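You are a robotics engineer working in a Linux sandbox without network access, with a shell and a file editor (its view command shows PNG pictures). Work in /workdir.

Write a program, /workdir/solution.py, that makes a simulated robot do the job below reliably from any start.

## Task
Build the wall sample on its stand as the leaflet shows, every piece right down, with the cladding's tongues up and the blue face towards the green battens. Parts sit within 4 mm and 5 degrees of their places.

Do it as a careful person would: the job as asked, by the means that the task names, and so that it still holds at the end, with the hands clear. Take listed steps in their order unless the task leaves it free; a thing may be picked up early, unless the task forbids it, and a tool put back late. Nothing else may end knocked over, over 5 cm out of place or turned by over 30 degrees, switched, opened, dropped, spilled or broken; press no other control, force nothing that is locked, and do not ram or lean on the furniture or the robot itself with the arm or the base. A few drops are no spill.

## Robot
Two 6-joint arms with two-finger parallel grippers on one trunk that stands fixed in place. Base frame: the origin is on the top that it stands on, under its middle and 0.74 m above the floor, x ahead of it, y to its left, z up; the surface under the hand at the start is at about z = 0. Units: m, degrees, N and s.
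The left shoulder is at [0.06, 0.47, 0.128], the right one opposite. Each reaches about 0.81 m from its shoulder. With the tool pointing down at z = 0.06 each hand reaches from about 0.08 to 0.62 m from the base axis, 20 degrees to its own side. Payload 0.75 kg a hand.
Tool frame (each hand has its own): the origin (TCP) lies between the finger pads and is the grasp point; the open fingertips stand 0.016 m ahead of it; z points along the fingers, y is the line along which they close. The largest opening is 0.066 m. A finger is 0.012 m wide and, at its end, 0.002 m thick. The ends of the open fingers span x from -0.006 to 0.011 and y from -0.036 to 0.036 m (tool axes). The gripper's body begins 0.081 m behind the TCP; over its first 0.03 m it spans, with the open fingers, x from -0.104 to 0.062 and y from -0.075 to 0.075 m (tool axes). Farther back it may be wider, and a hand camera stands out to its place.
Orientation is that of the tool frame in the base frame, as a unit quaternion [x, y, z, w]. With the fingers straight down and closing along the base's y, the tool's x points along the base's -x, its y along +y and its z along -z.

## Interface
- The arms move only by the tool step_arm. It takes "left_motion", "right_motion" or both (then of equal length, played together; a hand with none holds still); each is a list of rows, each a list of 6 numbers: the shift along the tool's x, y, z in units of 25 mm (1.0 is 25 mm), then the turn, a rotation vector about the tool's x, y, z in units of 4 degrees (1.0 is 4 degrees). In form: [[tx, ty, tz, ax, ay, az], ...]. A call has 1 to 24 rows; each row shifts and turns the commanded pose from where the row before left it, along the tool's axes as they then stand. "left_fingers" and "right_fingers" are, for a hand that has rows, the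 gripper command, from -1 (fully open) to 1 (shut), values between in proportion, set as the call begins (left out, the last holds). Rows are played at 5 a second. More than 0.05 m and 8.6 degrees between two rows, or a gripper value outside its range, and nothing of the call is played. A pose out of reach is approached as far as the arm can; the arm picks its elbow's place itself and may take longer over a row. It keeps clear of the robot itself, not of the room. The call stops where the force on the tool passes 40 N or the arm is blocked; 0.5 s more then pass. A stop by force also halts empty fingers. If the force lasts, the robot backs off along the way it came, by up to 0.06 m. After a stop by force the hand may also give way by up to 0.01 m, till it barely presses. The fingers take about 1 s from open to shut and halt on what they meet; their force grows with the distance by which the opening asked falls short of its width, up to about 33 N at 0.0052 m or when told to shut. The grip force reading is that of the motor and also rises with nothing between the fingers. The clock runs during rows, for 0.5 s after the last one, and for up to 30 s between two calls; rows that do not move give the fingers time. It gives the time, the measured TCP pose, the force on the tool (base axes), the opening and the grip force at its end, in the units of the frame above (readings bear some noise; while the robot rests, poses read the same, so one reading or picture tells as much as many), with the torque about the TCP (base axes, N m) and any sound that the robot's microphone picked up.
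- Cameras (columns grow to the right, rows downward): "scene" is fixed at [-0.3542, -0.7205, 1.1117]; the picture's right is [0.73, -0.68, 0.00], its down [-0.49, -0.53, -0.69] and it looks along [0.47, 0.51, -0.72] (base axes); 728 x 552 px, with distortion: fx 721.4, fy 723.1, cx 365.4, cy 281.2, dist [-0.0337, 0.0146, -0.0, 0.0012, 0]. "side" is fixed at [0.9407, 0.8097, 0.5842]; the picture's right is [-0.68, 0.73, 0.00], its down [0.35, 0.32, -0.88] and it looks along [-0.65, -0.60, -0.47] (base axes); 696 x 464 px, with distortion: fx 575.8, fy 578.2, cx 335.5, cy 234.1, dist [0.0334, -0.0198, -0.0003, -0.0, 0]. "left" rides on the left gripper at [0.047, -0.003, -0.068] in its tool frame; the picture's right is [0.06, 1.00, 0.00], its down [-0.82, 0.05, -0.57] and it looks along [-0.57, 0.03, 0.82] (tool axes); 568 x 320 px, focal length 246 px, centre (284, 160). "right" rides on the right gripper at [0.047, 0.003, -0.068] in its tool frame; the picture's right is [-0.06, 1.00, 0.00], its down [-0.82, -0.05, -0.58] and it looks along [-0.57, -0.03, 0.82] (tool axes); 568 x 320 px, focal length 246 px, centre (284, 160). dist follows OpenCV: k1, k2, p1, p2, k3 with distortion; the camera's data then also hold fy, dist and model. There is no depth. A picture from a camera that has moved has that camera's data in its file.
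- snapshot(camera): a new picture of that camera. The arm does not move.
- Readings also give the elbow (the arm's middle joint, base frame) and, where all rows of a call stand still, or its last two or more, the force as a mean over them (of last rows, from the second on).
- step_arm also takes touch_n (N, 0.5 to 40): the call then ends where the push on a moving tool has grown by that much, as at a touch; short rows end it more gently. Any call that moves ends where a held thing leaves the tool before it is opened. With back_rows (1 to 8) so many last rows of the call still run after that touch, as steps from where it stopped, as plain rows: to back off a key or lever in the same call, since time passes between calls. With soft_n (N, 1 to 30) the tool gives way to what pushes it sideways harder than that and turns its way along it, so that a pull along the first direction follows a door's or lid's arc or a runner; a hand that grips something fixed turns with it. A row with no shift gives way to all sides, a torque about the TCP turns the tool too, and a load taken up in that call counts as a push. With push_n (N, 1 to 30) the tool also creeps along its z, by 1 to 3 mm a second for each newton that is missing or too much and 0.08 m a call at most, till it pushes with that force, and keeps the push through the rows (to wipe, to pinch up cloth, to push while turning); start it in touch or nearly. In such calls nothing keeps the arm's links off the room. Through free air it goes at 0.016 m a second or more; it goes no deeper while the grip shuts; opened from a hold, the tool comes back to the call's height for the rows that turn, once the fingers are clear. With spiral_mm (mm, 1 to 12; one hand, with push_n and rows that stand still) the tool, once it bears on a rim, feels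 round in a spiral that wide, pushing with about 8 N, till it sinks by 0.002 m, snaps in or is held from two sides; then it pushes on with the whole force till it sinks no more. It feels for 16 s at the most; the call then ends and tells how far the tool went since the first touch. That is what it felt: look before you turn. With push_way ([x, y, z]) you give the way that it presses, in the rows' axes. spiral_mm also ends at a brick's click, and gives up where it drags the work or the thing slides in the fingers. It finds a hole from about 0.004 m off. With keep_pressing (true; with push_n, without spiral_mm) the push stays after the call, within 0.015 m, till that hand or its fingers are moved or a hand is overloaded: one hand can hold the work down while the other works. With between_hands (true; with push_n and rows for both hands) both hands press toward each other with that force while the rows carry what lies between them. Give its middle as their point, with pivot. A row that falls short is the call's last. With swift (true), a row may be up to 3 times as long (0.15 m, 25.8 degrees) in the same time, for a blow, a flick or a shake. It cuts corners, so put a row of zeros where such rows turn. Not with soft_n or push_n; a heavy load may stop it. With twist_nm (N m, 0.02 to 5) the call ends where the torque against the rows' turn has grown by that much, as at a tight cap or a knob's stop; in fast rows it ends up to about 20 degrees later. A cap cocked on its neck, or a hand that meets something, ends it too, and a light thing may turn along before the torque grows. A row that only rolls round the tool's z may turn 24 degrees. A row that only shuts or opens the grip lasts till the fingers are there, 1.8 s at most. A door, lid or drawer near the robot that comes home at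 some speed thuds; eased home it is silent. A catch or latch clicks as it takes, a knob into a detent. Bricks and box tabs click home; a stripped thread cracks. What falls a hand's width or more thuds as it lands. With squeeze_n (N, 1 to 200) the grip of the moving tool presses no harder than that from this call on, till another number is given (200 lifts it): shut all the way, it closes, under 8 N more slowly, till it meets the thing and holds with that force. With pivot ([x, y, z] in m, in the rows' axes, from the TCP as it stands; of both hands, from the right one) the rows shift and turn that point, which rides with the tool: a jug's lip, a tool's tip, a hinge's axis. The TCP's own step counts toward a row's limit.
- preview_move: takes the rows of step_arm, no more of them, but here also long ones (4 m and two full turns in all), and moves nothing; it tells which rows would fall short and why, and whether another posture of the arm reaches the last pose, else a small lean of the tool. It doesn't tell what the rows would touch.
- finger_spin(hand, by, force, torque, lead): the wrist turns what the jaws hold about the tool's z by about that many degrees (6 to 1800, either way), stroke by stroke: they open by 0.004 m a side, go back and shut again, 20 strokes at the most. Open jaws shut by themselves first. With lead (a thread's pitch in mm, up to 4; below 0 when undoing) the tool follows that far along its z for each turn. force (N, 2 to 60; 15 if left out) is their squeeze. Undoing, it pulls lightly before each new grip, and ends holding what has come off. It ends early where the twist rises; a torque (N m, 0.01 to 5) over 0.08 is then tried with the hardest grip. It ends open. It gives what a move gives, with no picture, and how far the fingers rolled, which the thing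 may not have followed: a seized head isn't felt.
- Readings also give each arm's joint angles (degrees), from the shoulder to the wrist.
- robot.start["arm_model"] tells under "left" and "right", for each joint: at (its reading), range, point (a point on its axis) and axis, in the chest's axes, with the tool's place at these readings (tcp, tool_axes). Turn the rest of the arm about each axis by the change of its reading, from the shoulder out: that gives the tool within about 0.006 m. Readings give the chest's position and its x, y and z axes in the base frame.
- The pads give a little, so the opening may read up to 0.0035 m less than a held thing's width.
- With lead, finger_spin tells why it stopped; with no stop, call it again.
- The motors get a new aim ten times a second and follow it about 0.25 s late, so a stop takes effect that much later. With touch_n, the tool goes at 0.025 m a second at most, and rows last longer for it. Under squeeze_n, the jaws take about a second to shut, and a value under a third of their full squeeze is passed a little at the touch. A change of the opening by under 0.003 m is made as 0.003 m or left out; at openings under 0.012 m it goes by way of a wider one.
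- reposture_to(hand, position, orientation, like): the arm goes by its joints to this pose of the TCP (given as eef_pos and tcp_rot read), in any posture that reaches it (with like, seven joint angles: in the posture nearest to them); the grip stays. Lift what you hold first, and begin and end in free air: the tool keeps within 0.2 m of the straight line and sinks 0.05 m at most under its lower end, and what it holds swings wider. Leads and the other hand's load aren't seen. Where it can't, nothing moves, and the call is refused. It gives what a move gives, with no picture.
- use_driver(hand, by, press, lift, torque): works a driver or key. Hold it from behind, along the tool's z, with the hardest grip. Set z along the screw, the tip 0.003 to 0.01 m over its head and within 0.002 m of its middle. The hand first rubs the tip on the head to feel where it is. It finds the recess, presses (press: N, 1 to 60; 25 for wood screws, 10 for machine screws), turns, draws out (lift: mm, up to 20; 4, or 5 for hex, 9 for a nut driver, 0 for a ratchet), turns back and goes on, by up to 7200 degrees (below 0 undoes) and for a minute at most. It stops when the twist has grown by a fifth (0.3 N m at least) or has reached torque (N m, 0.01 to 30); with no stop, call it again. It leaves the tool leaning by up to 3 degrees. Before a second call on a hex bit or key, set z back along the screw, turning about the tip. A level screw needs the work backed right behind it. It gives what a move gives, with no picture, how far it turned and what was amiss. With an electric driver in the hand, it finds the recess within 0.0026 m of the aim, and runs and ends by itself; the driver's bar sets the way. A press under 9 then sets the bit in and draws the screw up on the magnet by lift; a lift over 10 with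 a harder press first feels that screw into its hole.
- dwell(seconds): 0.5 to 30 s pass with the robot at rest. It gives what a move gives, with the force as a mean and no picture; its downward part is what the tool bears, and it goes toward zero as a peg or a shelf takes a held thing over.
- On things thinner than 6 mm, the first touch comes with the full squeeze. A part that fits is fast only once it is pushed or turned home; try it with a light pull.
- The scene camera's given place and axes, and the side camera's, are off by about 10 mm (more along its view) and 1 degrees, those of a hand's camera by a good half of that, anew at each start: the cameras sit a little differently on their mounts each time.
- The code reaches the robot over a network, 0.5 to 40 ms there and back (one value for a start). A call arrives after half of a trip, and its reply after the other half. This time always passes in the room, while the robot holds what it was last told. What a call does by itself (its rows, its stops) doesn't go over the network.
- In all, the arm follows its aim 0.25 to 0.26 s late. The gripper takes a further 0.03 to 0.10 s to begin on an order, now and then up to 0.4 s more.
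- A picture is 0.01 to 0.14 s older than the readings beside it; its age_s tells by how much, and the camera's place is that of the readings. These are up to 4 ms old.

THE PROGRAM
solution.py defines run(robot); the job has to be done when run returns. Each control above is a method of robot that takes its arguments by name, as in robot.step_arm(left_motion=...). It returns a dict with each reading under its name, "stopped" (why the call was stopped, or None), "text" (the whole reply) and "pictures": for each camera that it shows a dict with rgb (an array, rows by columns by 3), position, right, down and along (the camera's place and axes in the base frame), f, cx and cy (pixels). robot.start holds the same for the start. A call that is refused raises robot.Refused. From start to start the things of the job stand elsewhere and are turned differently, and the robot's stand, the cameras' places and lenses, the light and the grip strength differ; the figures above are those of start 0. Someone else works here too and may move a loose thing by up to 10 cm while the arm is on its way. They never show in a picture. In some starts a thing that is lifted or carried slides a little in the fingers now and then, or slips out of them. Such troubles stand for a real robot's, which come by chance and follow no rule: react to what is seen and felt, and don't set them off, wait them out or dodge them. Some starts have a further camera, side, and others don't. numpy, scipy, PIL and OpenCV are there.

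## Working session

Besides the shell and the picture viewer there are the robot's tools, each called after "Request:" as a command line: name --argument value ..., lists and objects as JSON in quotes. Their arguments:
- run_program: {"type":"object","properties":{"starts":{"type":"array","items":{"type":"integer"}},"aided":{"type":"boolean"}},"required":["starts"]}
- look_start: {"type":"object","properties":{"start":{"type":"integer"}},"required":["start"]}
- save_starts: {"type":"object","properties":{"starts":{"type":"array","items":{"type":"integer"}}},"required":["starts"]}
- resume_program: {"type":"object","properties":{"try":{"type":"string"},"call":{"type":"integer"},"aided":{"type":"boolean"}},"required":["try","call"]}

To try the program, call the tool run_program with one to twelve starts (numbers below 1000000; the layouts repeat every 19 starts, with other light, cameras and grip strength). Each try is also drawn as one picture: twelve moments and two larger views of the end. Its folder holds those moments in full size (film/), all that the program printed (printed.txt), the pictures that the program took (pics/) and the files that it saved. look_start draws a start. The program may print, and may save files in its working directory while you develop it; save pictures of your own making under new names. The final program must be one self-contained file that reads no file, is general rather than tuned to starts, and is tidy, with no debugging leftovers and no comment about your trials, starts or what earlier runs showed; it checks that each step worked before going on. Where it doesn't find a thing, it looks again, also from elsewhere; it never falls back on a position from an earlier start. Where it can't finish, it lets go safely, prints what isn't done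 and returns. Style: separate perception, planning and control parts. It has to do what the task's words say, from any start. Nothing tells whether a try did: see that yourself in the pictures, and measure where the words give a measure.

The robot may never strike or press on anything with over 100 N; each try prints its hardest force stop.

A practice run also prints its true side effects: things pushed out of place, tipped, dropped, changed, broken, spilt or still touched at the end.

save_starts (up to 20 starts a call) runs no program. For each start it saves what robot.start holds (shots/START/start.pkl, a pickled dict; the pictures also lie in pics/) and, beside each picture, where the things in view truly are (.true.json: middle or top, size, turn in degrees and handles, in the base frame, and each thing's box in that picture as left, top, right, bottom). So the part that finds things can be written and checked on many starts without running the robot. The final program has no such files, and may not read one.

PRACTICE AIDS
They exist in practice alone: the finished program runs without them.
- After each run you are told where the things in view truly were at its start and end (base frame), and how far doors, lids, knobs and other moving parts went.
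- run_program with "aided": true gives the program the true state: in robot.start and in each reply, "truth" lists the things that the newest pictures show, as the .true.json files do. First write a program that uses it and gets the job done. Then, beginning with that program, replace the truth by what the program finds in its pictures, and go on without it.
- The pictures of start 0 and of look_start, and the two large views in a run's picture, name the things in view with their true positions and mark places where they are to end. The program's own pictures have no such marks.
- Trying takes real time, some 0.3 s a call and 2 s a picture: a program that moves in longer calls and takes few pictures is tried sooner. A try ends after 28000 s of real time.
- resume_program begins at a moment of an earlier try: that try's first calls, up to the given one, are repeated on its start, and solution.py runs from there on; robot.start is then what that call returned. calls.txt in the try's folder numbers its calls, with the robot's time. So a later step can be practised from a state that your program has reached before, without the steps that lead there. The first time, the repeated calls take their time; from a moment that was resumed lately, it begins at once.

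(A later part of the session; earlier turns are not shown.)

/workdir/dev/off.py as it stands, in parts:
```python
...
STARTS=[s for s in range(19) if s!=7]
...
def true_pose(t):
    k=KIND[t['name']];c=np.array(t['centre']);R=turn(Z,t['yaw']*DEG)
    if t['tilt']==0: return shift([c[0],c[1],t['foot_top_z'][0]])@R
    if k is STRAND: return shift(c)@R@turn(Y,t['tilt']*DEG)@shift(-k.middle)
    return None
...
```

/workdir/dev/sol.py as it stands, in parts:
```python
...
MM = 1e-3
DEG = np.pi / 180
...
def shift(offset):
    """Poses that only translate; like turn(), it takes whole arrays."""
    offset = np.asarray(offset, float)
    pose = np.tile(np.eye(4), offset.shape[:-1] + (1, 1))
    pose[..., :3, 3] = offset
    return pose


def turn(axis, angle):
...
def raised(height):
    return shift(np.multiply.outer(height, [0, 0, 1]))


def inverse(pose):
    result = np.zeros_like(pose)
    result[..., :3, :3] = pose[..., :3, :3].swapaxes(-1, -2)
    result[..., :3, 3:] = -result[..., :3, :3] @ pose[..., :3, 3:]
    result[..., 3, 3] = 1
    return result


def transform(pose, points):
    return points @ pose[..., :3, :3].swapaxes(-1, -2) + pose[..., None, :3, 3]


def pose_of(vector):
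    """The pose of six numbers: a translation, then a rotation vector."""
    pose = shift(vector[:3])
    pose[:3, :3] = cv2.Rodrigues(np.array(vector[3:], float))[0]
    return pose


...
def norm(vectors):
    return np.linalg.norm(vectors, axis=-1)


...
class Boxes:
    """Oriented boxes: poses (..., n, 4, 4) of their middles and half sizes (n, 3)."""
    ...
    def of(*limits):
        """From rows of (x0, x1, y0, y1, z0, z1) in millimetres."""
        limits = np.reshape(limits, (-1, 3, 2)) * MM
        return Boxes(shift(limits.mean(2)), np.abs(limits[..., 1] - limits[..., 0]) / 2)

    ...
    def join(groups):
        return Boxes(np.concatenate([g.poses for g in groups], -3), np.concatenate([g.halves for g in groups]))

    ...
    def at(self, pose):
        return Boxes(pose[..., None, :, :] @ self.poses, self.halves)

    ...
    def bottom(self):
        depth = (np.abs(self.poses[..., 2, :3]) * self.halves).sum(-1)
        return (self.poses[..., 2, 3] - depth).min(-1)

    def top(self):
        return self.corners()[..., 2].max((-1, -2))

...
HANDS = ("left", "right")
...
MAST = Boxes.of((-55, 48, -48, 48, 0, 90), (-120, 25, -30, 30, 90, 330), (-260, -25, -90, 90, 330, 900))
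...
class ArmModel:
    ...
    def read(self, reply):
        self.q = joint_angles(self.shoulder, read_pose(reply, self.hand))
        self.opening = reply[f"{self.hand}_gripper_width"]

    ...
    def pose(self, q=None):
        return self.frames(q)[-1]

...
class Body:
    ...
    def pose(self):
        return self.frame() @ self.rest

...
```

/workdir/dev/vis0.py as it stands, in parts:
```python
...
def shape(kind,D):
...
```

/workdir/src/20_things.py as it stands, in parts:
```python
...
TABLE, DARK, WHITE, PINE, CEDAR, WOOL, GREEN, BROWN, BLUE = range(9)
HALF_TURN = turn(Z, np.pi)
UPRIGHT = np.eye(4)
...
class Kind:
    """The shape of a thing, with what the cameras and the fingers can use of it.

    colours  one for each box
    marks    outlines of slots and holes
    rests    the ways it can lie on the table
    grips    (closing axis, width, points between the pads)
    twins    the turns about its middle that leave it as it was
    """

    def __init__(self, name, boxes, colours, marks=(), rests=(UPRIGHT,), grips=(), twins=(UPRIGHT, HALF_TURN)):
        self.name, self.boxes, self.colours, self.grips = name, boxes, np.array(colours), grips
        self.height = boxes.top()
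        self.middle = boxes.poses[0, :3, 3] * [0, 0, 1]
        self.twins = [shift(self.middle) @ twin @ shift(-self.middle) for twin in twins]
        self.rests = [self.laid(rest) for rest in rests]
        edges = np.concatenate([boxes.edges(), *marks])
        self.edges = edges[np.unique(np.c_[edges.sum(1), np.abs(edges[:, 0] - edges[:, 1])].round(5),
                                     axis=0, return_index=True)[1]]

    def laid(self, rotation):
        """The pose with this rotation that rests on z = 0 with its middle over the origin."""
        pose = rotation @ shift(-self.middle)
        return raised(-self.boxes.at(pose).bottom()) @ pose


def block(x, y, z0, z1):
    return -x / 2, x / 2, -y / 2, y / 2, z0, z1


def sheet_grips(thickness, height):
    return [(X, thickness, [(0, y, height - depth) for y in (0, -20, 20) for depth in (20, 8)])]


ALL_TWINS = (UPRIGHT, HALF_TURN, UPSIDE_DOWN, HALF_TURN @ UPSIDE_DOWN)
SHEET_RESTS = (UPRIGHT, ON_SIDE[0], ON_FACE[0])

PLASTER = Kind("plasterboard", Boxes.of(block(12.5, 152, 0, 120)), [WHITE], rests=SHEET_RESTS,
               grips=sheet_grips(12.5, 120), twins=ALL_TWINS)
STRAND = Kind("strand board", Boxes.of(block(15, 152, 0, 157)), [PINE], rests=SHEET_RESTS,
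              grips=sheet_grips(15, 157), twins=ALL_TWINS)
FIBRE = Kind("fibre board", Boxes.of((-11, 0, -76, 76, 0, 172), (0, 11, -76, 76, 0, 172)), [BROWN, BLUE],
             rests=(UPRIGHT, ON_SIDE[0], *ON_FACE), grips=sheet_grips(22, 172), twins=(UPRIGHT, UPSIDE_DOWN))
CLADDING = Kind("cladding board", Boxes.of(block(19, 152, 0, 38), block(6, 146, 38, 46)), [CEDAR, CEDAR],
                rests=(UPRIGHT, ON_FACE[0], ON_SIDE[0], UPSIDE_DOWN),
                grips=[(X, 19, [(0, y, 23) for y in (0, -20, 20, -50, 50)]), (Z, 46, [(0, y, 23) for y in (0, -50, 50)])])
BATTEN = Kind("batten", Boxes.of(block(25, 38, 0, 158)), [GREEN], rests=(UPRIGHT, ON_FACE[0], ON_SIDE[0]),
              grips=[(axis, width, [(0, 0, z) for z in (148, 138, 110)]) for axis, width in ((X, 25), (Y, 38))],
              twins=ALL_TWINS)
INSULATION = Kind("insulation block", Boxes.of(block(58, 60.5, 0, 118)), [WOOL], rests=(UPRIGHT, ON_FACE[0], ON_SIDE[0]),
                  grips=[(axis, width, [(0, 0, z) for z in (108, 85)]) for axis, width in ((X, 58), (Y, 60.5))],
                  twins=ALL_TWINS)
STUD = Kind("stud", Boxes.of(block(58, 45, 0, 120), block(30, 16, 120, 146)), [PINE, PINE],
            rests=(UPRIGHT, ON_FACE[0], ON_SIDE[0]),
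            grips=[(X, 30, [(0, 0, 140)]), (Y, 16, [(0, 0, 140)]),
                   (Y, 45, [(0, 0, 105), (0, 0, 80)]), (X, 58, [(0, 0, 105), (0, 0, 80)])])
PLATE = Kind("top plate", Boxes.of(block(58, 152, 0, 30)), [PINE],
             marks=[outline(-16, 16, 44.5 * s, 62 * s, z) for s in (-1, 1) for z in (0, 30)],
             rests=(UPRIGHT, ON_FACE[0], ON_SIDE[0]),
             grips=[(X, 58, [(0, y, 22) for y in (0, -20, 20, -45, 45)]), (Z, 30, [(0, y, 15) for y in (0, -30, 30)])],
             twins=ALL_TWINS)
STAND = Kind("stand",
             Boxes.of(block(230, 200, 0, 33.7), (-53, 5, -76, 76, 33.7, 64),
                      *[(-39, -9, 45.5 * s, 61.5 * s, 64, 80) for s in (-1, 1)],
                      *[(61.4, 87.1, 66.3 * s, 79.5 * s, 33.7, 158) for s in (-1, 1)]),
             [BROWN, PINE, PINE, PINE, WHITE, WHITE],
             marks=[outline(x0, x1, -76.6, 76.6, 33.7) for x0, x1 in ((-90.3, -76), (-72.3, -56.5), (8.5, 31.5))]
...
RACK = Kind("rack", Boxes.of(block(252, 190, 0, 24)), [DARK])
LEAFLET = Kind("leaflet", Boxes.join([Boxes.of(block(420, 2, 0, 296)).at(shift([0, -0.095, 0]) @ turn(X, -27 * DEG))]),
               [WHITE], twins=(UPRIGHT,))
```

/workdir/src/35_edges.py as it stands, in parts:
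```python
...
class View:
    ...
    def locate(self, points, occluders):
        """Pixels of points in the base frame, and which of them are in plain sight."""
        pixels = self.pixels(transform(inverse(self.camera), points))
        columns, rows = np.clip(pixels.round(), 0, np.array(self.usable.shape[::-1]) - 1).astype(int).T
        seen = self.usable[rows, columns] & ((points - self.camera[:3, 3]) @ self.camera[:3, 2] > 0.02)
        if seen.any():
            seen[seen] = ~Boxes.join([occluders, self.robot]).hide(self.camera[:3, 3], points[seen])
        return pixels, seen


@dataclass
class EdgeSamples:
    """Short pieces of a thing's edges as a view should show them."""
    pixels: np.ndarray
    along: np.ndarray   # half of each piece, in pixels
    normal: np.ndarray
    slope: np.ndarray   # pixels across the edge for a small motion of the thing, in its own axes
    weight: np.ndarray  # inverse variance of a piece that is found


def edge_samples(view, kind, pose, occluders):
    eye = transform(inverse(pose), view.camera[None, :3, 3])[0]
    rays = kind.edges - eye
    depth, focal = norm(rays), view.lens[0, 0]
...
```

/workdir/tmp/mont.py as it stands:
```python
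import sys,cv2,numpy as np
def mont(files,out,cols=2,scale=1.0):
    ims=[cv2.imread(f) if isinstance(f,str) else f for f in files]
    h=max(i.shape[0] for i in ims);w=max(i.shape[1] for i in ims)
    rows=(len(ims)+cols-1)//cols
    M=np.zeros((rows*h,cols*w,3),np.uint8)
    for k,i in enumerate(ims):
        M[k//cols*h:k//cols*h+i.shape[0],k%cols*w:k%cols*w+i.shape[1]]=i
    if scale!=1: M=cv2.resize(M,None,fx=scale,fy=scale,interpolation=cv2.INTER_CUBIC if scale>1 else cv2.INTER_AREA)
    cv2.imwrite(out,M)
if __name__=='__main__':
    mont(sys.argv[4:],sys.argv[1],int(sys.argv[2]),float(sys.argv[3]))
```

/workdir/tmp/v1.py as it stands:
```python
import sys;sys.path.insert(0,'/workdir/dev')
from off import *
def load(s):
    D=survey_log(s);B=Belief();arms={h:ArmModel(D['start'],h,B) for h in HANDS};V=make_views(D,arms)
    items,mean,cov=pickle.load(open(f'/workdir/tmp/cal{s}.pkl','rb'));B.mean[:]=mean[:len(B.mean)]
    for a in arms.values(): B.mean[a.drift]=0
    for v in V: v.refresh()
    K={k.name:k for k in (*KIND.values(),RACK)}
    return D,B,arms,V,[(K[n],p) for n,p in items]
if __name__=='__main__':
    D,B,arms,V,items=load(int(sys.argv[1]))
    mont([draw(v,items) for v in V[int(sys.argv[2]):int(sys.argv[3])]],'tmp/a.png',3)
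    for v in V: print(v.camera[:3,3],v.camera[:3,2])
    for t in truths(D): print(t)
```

```bash
cd /workdir && cat > src/40_search.py <<'E'
# ---- Colours and the search for things -----------------------------------------------

# Warmth, greenness and brightness of each colour against the table's (logarithms): means, then spreads.
PALETTE = np.array([[0.00, 0.000, -0.05, 0.06, 0.03, 0.35], [0.08, -0.01, -0.80, 0.12, 0.04, 0.45],
                    [0.25, 0.005, -0.05, 0.11, 0.04, 0.90], [0.48, 0.020, -0.10, 0.20, 0.05, 0.90],
                    [0.80, 0.000, -0.50, 0.24, 0.05, 0.90], [0.66, 0.135, -0.25, 0.18, 0.05, 0.90],
                    [0.54, 0.145, -0.50, 0.22, 0.07, 0.90], [0.80, 0.060, -0.70, 0.18, 0.05, 1.00],
                    [-0.84, -0.01, -0.65, 0.40, 0.10, 1.00]], np.float32)
TABLE_TOP = np.array([[-0.1, -0.72], [0.76, 0.72]])
CELL = 0.004
LAYERS = np.array([6, 16, 28, 42, 60, 85, 108, 132, 150, 168, 195, 235]) * MM


def shades(rgb):
    red, green, blue = np.moveaxis(np.log(rgb + 0.02), -1, 0)
    return np.stack([red - blue, green - (red + blue) / 2, (red + green + blue) / 3], -1)


def table_shade(views):
    """The commonest shade in the places where these views should show the table."""
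    points = np.mgrid[0:0.5:0.02, -0.6:0.6:0.02, 0:1].reshape(3, -1).T
    samples = np.concatenate([view.shades_at(points, MAST)[0] for view in views])
    centre = np.median(samples[samples[:, 0] < np.median(samples[:, 0])], 0)
    for _ in range(5):
        centre = np.median(samples[(np.abs(samples - centre) < [0.08, 0.04, 0.5]).all(1)], 0)
    return centre


def likeness(shade, colour):
    """From 0 to 1: how much shades, taken against the table's, look like a colour."""
    return np.exp(-0.5 * np.square((shade - PALETTE[colour, :3]) / PALETTE[colour, 3:]).sum(-1))


def colour_match(views, kind, pose, occluders):
    """Of the thing's faces in sight: the number of points, their likeness to it, and that to the bare table."""
    points, colours = transform(pose, kind.skin), kind.skin_colours
    solid = Boxes.join([occluders, kind.boxes.at(pose)])
    sampled = [view.shades_at(points, solid) for view in views]
    shade = np.concatenate([shade - view.table for view, (shade, _) in zip(views, sampled)])
    colours = np.concatenate([colours[seen] for _, seen in sampled])
    count = max(len(shade), 1)
    return len(shade), likeness(shade, colours).sum() / count, likeness(shade, TABLE).sum() / count


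class Volume:
    """For cells in layers over the table: how the pixels that they fall on look, as a mean over views."""

    def __init__(self, views):
        self.origin = TABLE_TOP[0]
        self.size = np.ceil((TABLE_TOP[1] - TABLE_TOP[0]) / CELL).astype(int)
        total = np.zeros((len(LAYERS), *self.size, len(PALETTE) + 1), np.float32)
        for view in views:
            shade = shades(cv2.blur(view.image, (2, 2))) - view.table
            sheet = np.dstack([likeness(shade, colour) for colour in range(len(PALETTE))] + [np.ones(shade.shape[:2])])
            sheet = (sheet * view.clear_of_robot()[..., None]).astype(np.float32)
            for layer, height in enumerate(LAYERS):
                plane = inverse(view.camera)[:3] @ [[0, CELL, self.origin[0]], [CELL, 0, self.origin[1]], [0, 0, height], [0, 0, 1]]
                rows, columns = np.ogrid[:self.size[0], :self.size[1]]
                ahead = plane[2, 0] * columns + plane[2, 1] * rows + plane[2, 2] > 0.03
                total[layer] += ahead[..., None] * cv2.warpPerspective(sheet, view.lens @ plane, self.size[::-1].tolist(),
                                                                       flags=cv2.INTER_NEAREST | cv2.WARP_INVERSE_MAP)
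        mean = np.moveaxis(total[..., :-1] / (total[..., -1:] + 0.5), -1, 0)
        self.solid = np.ascontiguousarray(mean - 1.5 * mean[TABLE])

    def places(self, layer, rows, columns):
        return np.c_[self.origin[0] + rows * CELL, self.origin[1] + columns * CELL, LAYERS[layer] + 0 * rows]

    def take(self, boxes):
        """Marks the cells inside these boxes as explained."""
        corners = (boxes.corners().reshape(-1, 3)[:, :2] - self.origin) / CELL
        low, high = np.clip([corners.min(0), corners.max(0) + 1], 0, self.size).astype(int)
        cells = np.mgrid[:len(LAYERS), low[0]:high[0], low[1]:high[1]].reshape(3, -1)
        self.solid[(slice(None), *cells[:, boxes.distance(self.places(*cells)) < 0])] = -0.5

    def candidates(self, kind, rest, count, rng):
        """The best (score, pose) for a thing lying this way: its colours inside and none just around it."""
        boxes = kind.boxes.at(rest)
        reach = int(norm(boxes.corners()[..., :2]).max() / CELL) + 5
        cells = np.mgrid[:len(LAYERS), -reach:reach + 1, -reach:reach + 1].reshape(3, -1)
        points = np.c_[cells[1] * CELL, cells[2] * CELL, LAYERS[cells[0]]]
        distances = np.array([boxes[[i]].distance(points) for i in range(len(boxes.halves))])
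        colours, distance = kind.colours[distances.argmin(0)], distances.min(0)
        inside = rng.permutation(np.flatnonzero(distance < -0.001))[:70]
        around = rng.permutation(np.flatnonzero((distance > 0.004) & (distance < 0.014)))[:70]
        chosen, weights = np.r_[inside, around], np.r_[[1 / len(inside)] * len(inside), [-0.6 / len(around)] * len(around)]

        padded = {colour: np.pad(self.solid[colour], ((0, 0), (reach, reach), (reach, reach)), constant_values=-1)
                  for colour in kind.colours}
        yaws = np.arange(0, 2 * np.pi, 7.5 * DEG)
        scores = np.zeros((len(yaws), *self.size), np.float32)
        for score, yaw in zip(scores, yaws):
            offsets = np.clip(np.rint(transform(turn(Z, yaw), points[chosen])[:, :2] / CELL).astype(int) + reach, 0, 2 * reach)
            for colour, layer, (row, column), weight in zip(colours[chosen], cells[0, chosen], offsets, weights):
                cv2.scaleAdd(padded[colour][layer, row:row + self.size[0], column:column + self.size[1]], weight, score, score)
        peaks = np.argwhere((scores == maximum_filter(scores, (7, 9, 9), mode="wrap")) & (scores > 0.1))
        peaks = peaks[np.argsort(-scores[tuple(peaks.T)])[:count]]
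        return [(scores[yaw, row, column], shift([*self.origin + np.multiply((row, column), CELL), 0]) @ turn(Z, yaws[yaw]) @ rest)
                for yaw, row, column in peaks]


E
python3 - <<'E'
import re
p='/workdir/src/35_edges.py';s=open(p).read()
s=s.replace('''        return pixels, seen

''','''        return pixels, seen

    def shades_at(self, points, occluders):
        pixels, seen = self.locate(points, occluders)
        columns, rows = pixels[seen].round().astype(int).T
        return shades(self.image[rows, columns]), seen

    def clear_of_robot(self):
        """The pixels that show neither fingers nor the rest of the robot."""
        covered = np.zeros(self.image.shape[:2], np.uint8)
        for corners in transform(inverse(self.camera), self.robot.corners()):
            if corners[:, 2].min() > 0.01:
                cv2.fillConvexPoly(covered, cv2.convexHull(self.pixels(corners).astype(np.int32)), 1)
        return self.usable & (covered == 0)

''',1)
open(p,'w').write(s)
p='/workdir/src/20_things.py';s=open(p).read()
s=s.replace('''                                     axis=0, return_index=True)[1]]
''','''                                     axis=0, return_index=True)[1]]
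        spots = np.array([np.roll([side, a, b], axis) for axis in (X, Y, Z) for side in (-1, 1)
                          for a in (-0.6, 0, 0.6) for b in (-0.6, 0, 0.6)])
        self.skin = transform(boxes.poses, spots * (boxes.halves[:, None] + 0.5 * MM)).reshape(-1, 3)
        self.skin_colours = np.repeat(colours, len(spots))
''',1)
s=s.replace("[BROWN, PINE, PINE, PINE, WHITE, WHITE]","[PINE] * 6")
s=s.replace("Boxes.of(block(420, 2, 0, 296))","Boxes.of((-210, 210, 0, 8, 0, 296))")
open(p,'w').write(s)
E
cat > tmp/s1.py <<'E'
import sys;sys.path[:0]=['/workdir/dev','/workdir/tmp']
from off import *
from v1 import load
def true2(t):
    p=true_pose(t)
    return p
def work(s):
    D,B,arms,V,items=load(s);rng=np.random.default_rng(0);t0=time.time()
    for h in HANDS:
        vs=[v for v in V if v.arm.hand==h];c=table_shade(vs)
        for v in vs: v.table=c
    vol=Volume(V);t1=time.time();out=f'{s} vol {t1-t0:.1f} '
    im=np.dstack([vol.solid[PINE,1],vol.solid[CEDAR,2],vol.solid[GREEN,5]]);im=((im+1.5)/2.5*255).clip(0,255).astype(np.uint8)
    for kind in (STAND,LEAFLET,FIBRE,STRAND,PLASTER,RACK,INSULATION,STUD,PLATE,BATTEN,CLADDING):
        T=[p for k,p in items if k is kind];C=vol.candidates(kind,kind.rests[0],16,rng)
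        def ok(p): return any(norm(transform(p,kind.middle[None])-transform(q,kind.middle[None]))[0]<.02 and (abs if kind not in (STAND,LEAFLET,FIBRE) else float)(p[:3,0]@q[:3,0])>.97 for q in T)
        good=[c for c,p in C if ok(p)];bad=[c for c,p in C if not ok(p)]
        out+=f'{kind.name[:4]} '+''.join('+' if ok(p) else '.' for c,p in C)[:8]+f' {max(good+[0]):.2f}/{max(bad+[0]):.2f} '
        for q in T: vol.take(kind.boxes.at(q))
    return out+f'{time.time()-t1:.1f}',im
if __name__=='__main__':
    from multiprocessing import Pool
    R=Pool(2).map(work,list(map(int,sys.argv[1:])) or STARTS,1)
    for o,_ in R: print(o)
    mont([i[::-1,::-1].copy() for _,i in R],'tmp/a.png',4)
E
python3 tmp/s1.py
```

```text
0 vol 7.0 stan +....... 0.58/0.56 leaf ........ 0.00/0.45 fibr ........ 0.00/0.43 stra ........ 0.00/0.79 plas ........ 0.00/0.80 rack ........ 0.00/0.43 insu +....... 0.80/0.80 stud ++.+.... 0.79/0.75 top  .+...... 0.86/0.94 batt +....... 0.78/0.78 clad ++++++.. 0.93/0.48 5.0
1 vol 7.5 stan +....... 0.61/0.58 leaf ........ 0.00/0.44 fibr ........ 0.00/0.42 stra ........ 0.00/0.66 plas ........ 0.00/0.81 rack ........ 0.35/0.44 insu +....... 0.85/0.84 stud ++...++. 0.78/0.72 top  .+...... 0.84/0.87 batt ++...... 0.91/0.48 clad ++++++.. 1.02/0.46 5.5
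2 vol 6.2 stan ..+..... 0.56/0.61 leaf ........ 0.00/0.46 fibr ........ 0.00/0.40 stra ........ 0.00/0.71 plas ........ 0.00/0.78 rack ........ 0.00/0.43 insu ..++.... 0.75/0.80 stud ++.++... 0.93/0.81 top  .+...... 0.81/0.93 batt +.+++... 0.82/0.82 clad ++++++.. 1.00/0.40 5.1
3 vol 6.3 stan +....... 0.62/0.61 leaf ........ 0.00/0.41 fibr ........ 0.00/0.41 stra ........ 0.00/0.75 plas ........ 0.00/0.87 rack ........ 0.33/0.42 insu ++...... 0.82/0.75 stud +.+..+.+ 0.80/0.76 top  ..+..... 0.86/0.91 batt ++...... 0.93/0.83 clad ++++++.. 0.95/0.42 5.3
4 vol 7.3 stan ........ 0.00/0.59 leaf ........ 0.00/0.45 fibr ........ 0.00/0.39 stra ........ 0.00/0.68 plas ........ 0.00/0.82 rack .....+.. 0.37/0.40 insu .+.+.... 0.91/0.92 stud +++..+.. 0.80/0.71 top  +....... 0.84/0.80 batt ++...... 0.87/0.84 clad ++++++.. 0.89/0.64 4.7
5 vol 6.3 stan .+...... 0.57/0.58 leaf ........ 0.00/0.46 fibr ........ 0.00/0.42 stra ........ 0.00/0.77 plas ........ 0.00/0.83 rack ........ 0.00/0.44 insu ..++.... 0.85/0.87 stud +.+.+.+. 0.79/0.75 top  ..+..... 0.80/0.93 batt ++....+. 0.95/0.90 clad ++++++.. 0.87/0.56 5.0
6 vol 8.9 stan ........ 0.00/0.64 leaf ........ 0.00/0.44 fibr ........ 0.00/0.44 stra ........ 0.00/0.78 plas ........ 0.00/0.79 rack ........ 0.00/0.43 insu ........ 0.00/0.93 stud ++..++.. 0.82/0.79 top  .++..... 0.81/0.88 batt ++....+. 0.95/0.87 clad ++++++.. 0.93/0.49 5.6
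8 vol 8.9 stan ........ 0.00/0.58 leaf ........ 0.00/0.42 fibr ........ 0.00/0.41 stra ........ 0.00/0.70 plas ........ 0.00/0.87 rack ........ 0.33/0.38 insu ++...... 0.86/0.83 stud ++..+... 0.80/0.77 top  ++...... 0.90/0.54 batt ++...... 0.80/0.74 clad ++++++.. 0.79/0.48 7.1
9 vol 7.1 stan +....... 0.66/0.62 leaf ........ 0.00/0.43 fibr ........ 0.00/0.42 stra ........ 0.00/0.72 plas ........ 0.00/0.88 rack ++...... 0.37/0.35 insu .+...... 0.90/0.91 stud ++..+..+ 0.86/0.83 top  .++..... 0.72/0.85 batt ++.+.+.. 0.89/0.80 clad ++++++.. 0.96/0.44 6.7
10 vol 6.8 stan +....... 0.62/0.58 leaf ........ 0.00/0.43 fibr ........ 0.00/0.42 stra ........ 0.00/0.70 plas ........ 0.00/0.87 rack ........ 0.31/0.36 insu ++...... 0.94/0.90 stud ++...... 0.73/0.69 top  ++...... 0.84/0.54 batt +....... 0.85/0.83 clad ++++++.. 0.93/0.43 5.9
11 vol 7.3 stan .+...... 0.65/0.66 leaf ........ 0.00/0.43 fibr ........ 0.00/0.39 stra ........ 0.00/0.76 plas ........ 0.00/0.81 rack ...+...+ 0.38/0.42 insu ++...... 0.97/0.91 stud ++++.... 0.73/0.69 top  .+...... 0.86/0.88 batt ++...... 0.99/0.85 clad ++++++.. 0.92/0.38 5.9
12 vol 7.9 stan +....... 0.59/0.55 leaf ........ 0.00/0.45 fibr ........ 0.00/0.41 stra ........ 0.00/0.69 plas ........ 0.00/0.76 rack .....+.. 0.36/0.42 insu ..+..... 0.79/0.80 stud ++..+... 0.86/0.78 top  .+...... 0.62/0.69 batt ++...... 1.04/0.94 clad ++++++.. 0.88/0.49 5.4
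13 vol 7.5 stan +....... 0.62/0.55 leaf ........ 0.00/0.48 fibr ........ 0.00/0.41 stra ........ 0.00/0.69 plas ........ 0.00/0.82 rack .......+ 0.35/0.43 insu ..+..... 0.72/0.72 stud ......+. 0.63/0.73 top  ....+... 0.74/0.82 batt +....++. 0.88/0.87 clad ++++++.. 1.04/0.47 5.0
14 vol 7.1 stan .......+ 0.54/0.63 leaf ........ 0.00/0.41 fibr ........ 0.00/0.43 stra ........ 0.00/0.71 plas ........ 0.00/0.89 rack ........ 0.00/0.41 insu ..++.... 0.77/0.78 stud ++.+..+. 0.79/0.76 top  ........ 0.00/0.80 batt ++...... 0.81/0.77 clad ++++++.. 1.00/0.53 5.5
15 vol 7.4 stan ........ 0.00/0.64 leaf ........ 0.00/0.46 fibr ........ 0.00/0.43 stra ........ 0.00/0.74 plas ........ 0.00/0.81 rack ........ 0.00/0.43 insu ..++.... 0.85/0.88 stud +++.+... 0.83/0.77 top  ........ 0.00/0.76 batt ...++... 0.75/0.83 clad ++++++.. 0.94/0.59 5.4
16 vol 7.3 stan .+...... 0.66/0.66 leaf ........ 0.00/0.45 fibr ........ 0.36/0.41 stra ........ 0.00/0.72 plas ........ 0.00/0.85 rack .......+ 0.34/0.44 insu ++...... 0.79/0.73 stud ++...++. 0.83/0.77 top  .+...... 0.70/0.76 batt ++.+.... 0.89/0.86 clad ++++++.. 0.97/0.45 4.8
17 vol 11.3 stan ........ 0.00/0.59 leaf ........ 0.00/0.47 fibr ........ 0.00/0.43 stra ........ 0.00/0.75 plas ........ 0.00/0.79 rack ........ 0.00/0.41 insu ++...... 0.79/0.75 stud ..+.+... 0.75/0.76 top  ........ 0.00/0.83 batt ........ 0.00/0.94 clad ++++++.. 0.88/0.45 5.7
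18 vol 10.5 stan ..+..... 0.54/0.58 leaf ........ 0.00/0.46 fibr ........ 0.00/0.41 stra ........ 0.00/0.69 plas ........ 0.00/0.81 rack ........ 0.35/0.46 insu ++...... 0.80/0.71 stud ....+.+. 0.64/0.70 top  ++...... 0.75/0.52 batt ..+.++.. 0.92/0.95 clad ++++++.. 0.86/0.63 6.9
```

View /workdir/tmp/a.png

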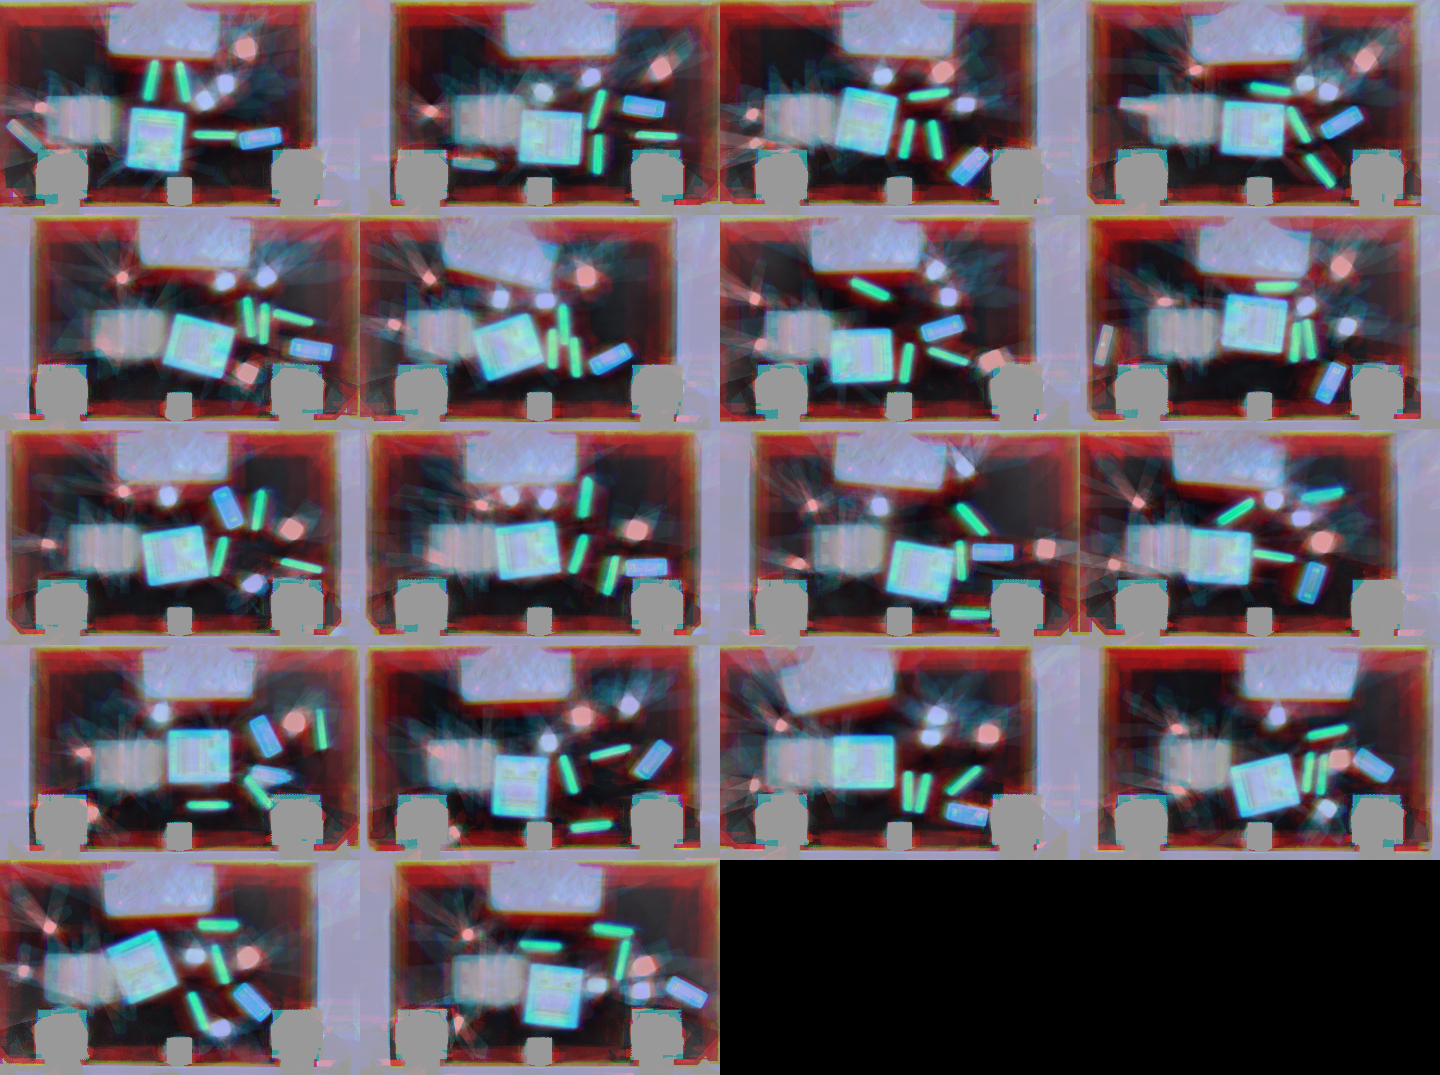

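```bash
cd /workdir && python3 - <<'E'
p='/workdir/src/40_search.py';s=open(p).read()
i=s.index('class Volume:')
s=s[:i]+'''class Volume:
    """For cells in layers over the table: how the pixels that they fall on look, as a mean over views."""

    def __init__(self, views):
        total = np.zeros((len(LAYERS), *GRID, len(PALETTE) + 1), np.float32)
        rows, columns = np.ogrid[:GRID[0], :GRID[1]]
        for view in views:
            shade = shades(cv2.blur(view.image, (2, 2))) - view.table
            sheet = np.dstack([likeness(shade, colour) for colour in range(len(PALETTE))] + [np.ones(shade.shape[:2], np.float32)])
            sheet[~view.clear_of_robot()] = 0
            for layer, height in enumerate(LAYERS):
                plane = inverse(view.camera)[:3] @ [[0, CELL, CORNER[0]], [CELL, 0, CORNER[1]], [0, 0, height], [0, 0, 1]]
                warped = cv2.warpPerspective(sheet, view.lens @ plane, GRID[::-1], flags=cv2.INTER_NEAREST | cv2.WARP_INVERSE_MAP)
                warped[plane[2, 0] * columns + plane[2, 1] * rows + plane[2, 2] < 0.03] = 0
                total[layer] += warped
        mean = np.moveaxis(total[..., :-1] / (total[..., -1:] + 0.5), -1, 0)
        self.empty = np.minimum(mean[TABLE] / 0.6, 1)
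        self.solid = np.ascontiguousarray(mean - 2 * mean[TABLE])

    def table_top(self):
        """The outline of the cells that show bare table."""
        bare = cv2.erode((self.empty[0] > 0.9).astype(np.uint8), np.ones((5, 5), np.uint8))
        count, labels, sizes, _ = cv2.connectedComponentsWithStats(bare)
        cells = np.argwhere(bare & (sizes[labels, cv2.CC_STAT_AREA] > 300))
        return cv2.convexHull((CORNER + cells * CELL).astype(np.float32))

    def take(self, boxes):
        """Marks the cells inside these boxes as explained."""
        corners = (boxes.corners().reshape(-1, 3)[:, :2] - CORNER) / CELL
        low, high = np.clip([corners.min(0), corners.max(0) + 1], 0, GRID).astype(int)
        layers, rows, columns = np.mgrid[:len(LAYERS), low[0]:high[0], low[1]:high[1]].reshape(3, -1)
        inside = boxes.distance(np.c_[CORNER + np.c_[rows, columns] * CELL, LAYERS[layers]]) < 0
        self.solid[:, layers[inside], rows[inside], columns[inside]] = -0.5

    def candidates(self, kind, rest, area, rng):
        """Peaks (score, pose) within an outline for a thing lying this way: its colours inside, table around it."""
        boxes = kind.boxes.at(rest)
        reach = int(norm(boxes.corners()[..., :2]).max() / CELL) + 6
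        cells = np.mgrid[:len(LAYERS), -reach:reach + 1, -reach:reach + 1].reshape(3, -1)
        points = np.c_[cells[1] * CELL, cells[2] * CELL, LAYERS[cells[0]]]
        distances = np.array([boxes[[i]].distance(points) for i in range(len(boxes.halves))])
        colours, distance = kind.colours[distances.argmin(0)], distances.min(0)
        inside = rng.permutation(np.flatnonzero(distance < -0.001))[:80]
        around = rng.permutation(np.flatnonzero((distance > 0.004) & (distance < 0.016)))[:80]
        pad = ((0, 0), (reach, reach), (reach, reach))
        solid, empty = {c: np.pad(self.solid[c], pad) for c in kind.colours}, np.pad(self.empty, pad)
        terms = ([(solid[colours[i]][cells[0, i]], 1 / len(inside)) for i in inside]
                 + [(empty[cells[0, i]], 0.6 / len(around)) for i in around])

        yaws = np.arange(0, 2 * np.pi, 7.5 * DEG)
        scores = np.zeros((len(yaws), *GRID), np.float32)
        for score, yaw in zip(scores, yaws):
            offsets = np.rint(transform(turn(Z, yaw), points[np.r_[inside, around]])[:, :2] / CELL).astype(int) + reach
            for (layer, weight), (row, column) in zip(terms, np.clip(offsets, 0, 2 * reach)):
                cv2.scaleAdd(layer[row:row + GRID[0], column:column + GRID[1]], weight, score, score)
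        allowed = np.zeros(GRID, np.uint8)
        cv2.fillConvexPoly(allowed, ((area[:, 0] - CORNER) / CELL)[:, ::-1].astype(np.int32), 1)
        peaks = np.argwhere((scores == maximum_filter(scores, (7, 9, 9), mode="wrap")) & (scores * allowed > 0.1))
        return [(scores[tuple(peak)], shift([*CORNER + peak[1:] * CELL, 0]) @ turn(Z, yaws[peak[0]]) @ rest)
                for peak in peaks[np.argsort(-scores[tuple(peaks.T)])[:16]]]


'''
s=s.replace('''TABLE_TOP = np.array([[-0.1, -0.72], [0.76, 0.72]])
CELL = 0.004
''','''CORNER, CELL, GRID = np.array([-0.1, -0.74]), 0.004, (215, 370)
''')
open(p,'w').write(s)
E
sed -i 's/C=vol.candidates(kind,kind.rests\[0\],16,rng)/C=vol.candidates(kind,kind.rests[0],top,rng)/; s/vol=Volume(V);/vol=Volume(V);top=vol.table_top();/' tmp/s1.py; python3 tmp/s1.py
```

```text
0 vol 8.4 stan +....... 0.79/0.77 leaf +....... 0.68/0.65 fibr +....... 0.50/0.47 stra ........ 0.54/0.76 plas ........ 0.00/0.74 rack ++...... 0.50/0.37 insu ++...... 1.02/1.02 stud ++...++. 1.11/1.08 top  ++...... 1.03/0.72 batt ..+..... 0.94/1.01 clad ++++++.. 1.07/0.37 9.5
1 vol 8.4 stan +....... 0.77/0.74 leaf +....... 0.72/0.72 fibr .+...... 0.44/0.44 stra ........ 0.00/0.63 plas ........ 0.00/0.76 rack ++...... 0.50/0.44 insu ..+..... 1.06/1.07 stud ++..++.. 1.12/1.03 top  ++...... 1.06/0.72 batt ........ 0.00/1.10 clad ++++++.. 1.11/0.70 10.4
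2 vol 10.0 stan +....... 0.79/0.77 leaf +....... 0.70/0.69 fibr +....... 0.46/0.45 stra ........ 0.53/0.65 plas ........ 0.00/0.74 rack ++...... 0.50/0.40 insu .+.+.... 1.04/1.05 stud +++.+... 1.16/1.10 top  ++...... 1.07/0.65 batt ....+... 0.97/1.02 clad ++++++.. 1.18/0.47 9.4
3 vol 9.2 stan .+...... 0.81/0.82 leaf .+...... 0.72/0.72 fibr +....... 0.52/0.38 stra ....+... 0.59/0.79 plas ........ 0.00/0.82 rack ++...... 0.55/0.43 insu +.+..... 1.03/1.03 stud .++...++ 1.08/1.08 top  ++...... 1.10/0.74 batt ++...... 1.13/0.53 clad ++++++.. 1.10/0.53 10.1
4 vol 8.6 stan .+...... 0.76/0.79 leaf +....... 0.67/0.66 fibr .+...... 0.48/0.48 stra ........ 0.00/0.72 plas ........ 0.00/0.73 rack ++...... 0.55/0.45 insu .++..... 1.10/1.11 stud ++..++.. 1.12/1.07 top  ++...... 1.03/0.72 batt .++..... 1.09/1.09 clad ++++++.. 1.00/0.86 10.5
5 vol 7.9 stan +....... 0.78/0.77 leaf +....... 0.71/0.67 fibr +....... 0.47/0.45 stra ........ 0.00/0.66 plas ........ 0.00/0.79 rack ++...... 0.48/0.37 insu .+.+.... 1.12/1.14 stud +++..+.. 1.08/1.03 top  ++...... 1.09/0.71 batt .+.+.+.. 1.15/1.17 clad ++++++.. 1.03/0.86 9.7
6 vol 8.5 stan +....... 0.80/0.79 leaf +....... 0.68/0.65 fibr +....... 0.45/0.44 stra ........ 0.54/0.59 plas ........ 0.00/0.74 rack +.+..... 0.48/0.42 insu .++..... 1.01/1.02 stud ++..++.. 1.15/1.10 top  ++...... 1.09/0.75 batt ++...... 1.15/1.07 clad ++++++.. 1.10/0.36 8.6
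8 vol 7.8 stan +....... 0.82/0.77 leaf +....... 0.73/0.68 fibr +....... 0.54/0.42 stra ........ 0.00/0.61 plas ........ 0.00/0.76 rack ++...... 0.53/0.48 insu .++..... 1.08/1.09 stud ++++.... 1.11/1.06 top  ++...... 1.09/0.70 batt ........ 0.00/0.98 clad ++++++.. 0.93/0.35 8.6
9 vol 7.3 stan .+...... 0.83/0.84 leaf ...+.... 0.63/0.66 fibr +....... 0.54/0.45 stra .....+.+ 0.56/0.70 plas ........ 0.00/0.75 rack ++...... 0.55/0.39 insu ++...... 1.11/1.11 stud ++.++... 1.09/1.04 top  ++...... 1.04/0.71 batt +++..... 1.05/1.02 clad ++++++.. 1.09/0.50 8.8
10 vol 7.2 stan ..+..... 0.78/0.81 leaf ......+. 0.62/0.67 fibr +....... 0.48/0.42 stra ........ 0.00/0.77 plas ........ 0.00/0.77 rack ++...... 0.45/0.41 insu .+.+.... 1.15/1.15 stud ++...... 1.08/1.05 top  ++...... 1.07/0.73 batt ++..+.+. 1.08/1.02 clad ++++++.. 1.08/0.33 8.0
11 vol 7.4 stan +....... 0.83/0.80 leaf +....... 0.69/0.66 fibr +....... 0.49/0.45 stra ........ 0.00/0.66 plas ........ 0.00/0.73 rack ++...... 0.60/0.47 insu .+.+.... 1.13/1.15 stud +++.+... 1.04/1.01 top  ++...... 1.06/0.71 batt ++...... 1.19/1.03 clad ++++++.. 1.13/0.39 8.8
12 vol 6.8 stan .+...... 0.74/0.76 leaf +....... 0.56/0.54 fibr .+...... 0.41/0.44 stra ........ 0.52/0.73 plas ........ 0.00/0.64 rack ++...... 0.47/0.42 insu .++..... 1.04/1.06 stud ++..++.. 1.14/1.10 top  ++...... 0.80/0.72 batt ++...... 1.22/1.19 clad ++++++.. 1.07/0.33 9.4
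13 vol 7.8 stan .+.+.... 0.79/0.80 leaf ...+.... 0.68/0.71 fibr +....... 0.47/0.43 stra ........ 0.00/0.65 plas ........ 0.00/0.79 rack ++...... 0.55/0.45 insu +.+..... 1.00/0.97 stud ........ 0.00/0.94 top  ++...... 1.03/0.86 batt ........ 0.00/1.02 clad ++++++.. 1.11/0.49 8.3
14 vol 7.2 stan .+...... 0.82/0.84 leaf +....... 0.71/0.69 fibr +....... 0.50/0.42 stra ........ 0.52/0.59 plas ........ 0.00/0.79 rack ++...... 0.49/0.43 insu +.+..... 1.01/1.01 stud .++++... 1.06/1.06 top  ++...... 0.93/0.67 batt +....... 0.97/0.96 clad ++++++.. 1.11/0.47 7.3
15 vol 7.5 stan +....... 0.82/0.77 leaf +....... 0.73/0.68 fibr +....... 0.44/0.43 stra ........ 0.00/0.86 plas ........ 0.00/0.72 rack +.+..... 0.41/0.41 insu +..+.... 1.13/1.11 stud +.+++... 1.11/1.09 top  ++...... 0.97/0.73 batt ....+... 0.88/1.04 clad ++++++.. 1.08/0.41 7.9
16 vol 6.6 stan .+...... 0.85/0.86 leaf ..+..... 0.73/0.74 fibr +....... 0.50/0.45 stra ....+... 0.58/0.64 plas ........ 0.00/0.79 rack +.+..... 0.51/0.48 insu .+.+.... 0.92/0.93 stud ++++.... 1.06/1.00 top  ++...... 0.92/0.73 batt ++..++.. 1.09/1.08 clad ++++++.. 1.02/0.58 8.1
17 vol 6.9 stan +....... 0.80/0.76 leaf +....... 0.74/0.72 fibr +....... 0.44/0.43 stra .....+.. 0.58/0.61 plas ........ 0.00/0.81 rack ++...... 0.48/0.43 insu .++..... 1.02/1.03 stud ++...++. 1.08/1.07 top  ++...... 1.06/0.75 batt ....++.. 0.96/1.21 clad ++++++.. 1.04/0.45 7.9
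18 vol 6.7 stan .+...... 0.78/0.79 leaf +....... 0.75/0.71 fibr +....... 0.44/0.43 stra ........ 0.00/0.64 plas ........ 0.00/0.77 rack ++...... 0.55/0.45 insu .+.+.... 0.98/0.98 stud .+....++ 0.98/0.98 top  ++...... 1.03/0.68 batt ..+.++.. 1.17/1.18 clad ++++++.. 0.99/0.85 7.9
```

```bash
cd /workdir && python3 - <<'E'
p='/workdir/src/40_search.py';s=open(p).read()
i=s.index('        yaws = np.arange(0, 2 * np.pi, 7.5 * DEG)')
s=s[:i]+'''        yaws = np.arange(0, np.pi if kind.same(HALF_TURN @ rest, rest) else 2 * np.pi, 7.5 * DEG)
        scores = np.zeros((len(yaws), *GRID), np.float32)
        for score, yaw in zip(scores, yaws):
            offsets = np.rint(transform(turn(Z, yaw), points[np.r_[inside, around]])[:, :2] / CELL).astype(int) + reach
            for (layer, weight), (row, column) in zip(terms, np.clip(offsets, 0, 2 * reach)):
                cv2.scaleAdd(layer[row:row + GRID[0], column:column + GRID[1]], weight, score, score)

        allowed = np.zeros(GRID, np.uint8)
        cv2.fillConvexPoly(allowed, ((area[:, 0] - CORNER) / CELL)[:, ::-1].astype(np.int32), 1)
        best = scores.max(0)
        spots = np.argwhere((best == maximum_filter(best, 13)) & (best * allowed > 0.2))
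        found = []
        for spot in spots[np.argsort(-best[tuple(spots.T)])[:4]]:
            low = np.maximum(spot - 6, 0)
            near = scores[:, low[0]:spot[0] + 7, low[1]:spot[1] + 7]
            by_yaw = near.max((1, 2))
            while by_yaw.max() > best[tuple(spot)] - 0.12:
                yaw = by_yaw.argmax()
                cell = low + np.unravel_index(near[yaw].argmax(), near.shape[1:])
                found.append((by_yaw[yaw], shift([*CORNER + cell * CELL, 0]) @ turn(Z, yaws[yaw]) @ rest))
                by_yaw[np.arange(yaw - 2, yaw + 3) % len(yaws)] = -1
        return found


'''
s=s.replace("view.table","view.arm.table_shade")
open(p,'w').write(s)
p='/workdir/src/20_things.py';s=open(p).read()
s=s.replace('''    twins    the turns about its middle that leave it as it was
''','''    twins    the turns about its middle that leave it as it was
    bulk     further boxes that take up room but have no edges to go by
''')
s=s.replace("twins=(UPRIGHT, HALF_TURN)):","twins=(UPRIGHT, HALF_TURN), bulk=()):")
s=s.replace('''        self.height = boxes.top()
''','''        self.solid = Boxes.join([boxes, Boxes.of(*bulk)])
        self.height = boxes.top()
''')
s=s.replace('''        return raised(-self.boxes.at(pose).bottom()) @ pose
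''','''        return raised(-self.boxes.at(pose).bottom()) @ pose

    def same(self, a, b):
        return any(np.allclose(a @ twin, b, atol=1e-4) for twin in self.twins)

    def centre(self, pose):
        return transform(pose, self.middle[None])[..., 0, :]

    def footing(self, pose):
        """A level frame under the thing's middle, at the height of its lowest corner."""
        return shift([*self.centre(pose)[:2], self.boxes.at(pose).bottom()])

    def levelled(self, pose):
        """The nearest pose in which the thing lies flat on the table, and the angle by which it differs."""
        up = pose[2, :3]
        axis = np.eye(3)[np.abs(up).argmax()] * np.sign(up[np.abs(up).argmax()])
        tilt = np.cross(axis, up)
        flat = shift(self.centre(pose) * [1, 1, 0]) @ self.laid(shift(-pose[:3, 3]) @ pose @ pose_of(np.r_[0, 0, 0, tilt]))
        return self.orthonormal(flat), norm(tilt)
''')
open(p,'w').write(s)
E
grep -n "LEAFLET\|RACK" src/20_things.py
```

```text
111:RACK = Kind("rack", Boxes.of(block(252, 190, 0, 24)), [DARK])
112:LEAFLET = Kind("leaflet", Boxes.join([Boxes.of((-210, 210, 0, 8, 0, 296)).at(shift([0, -0.095, 0]) @ turn(X, -27 * DEG))]),
```

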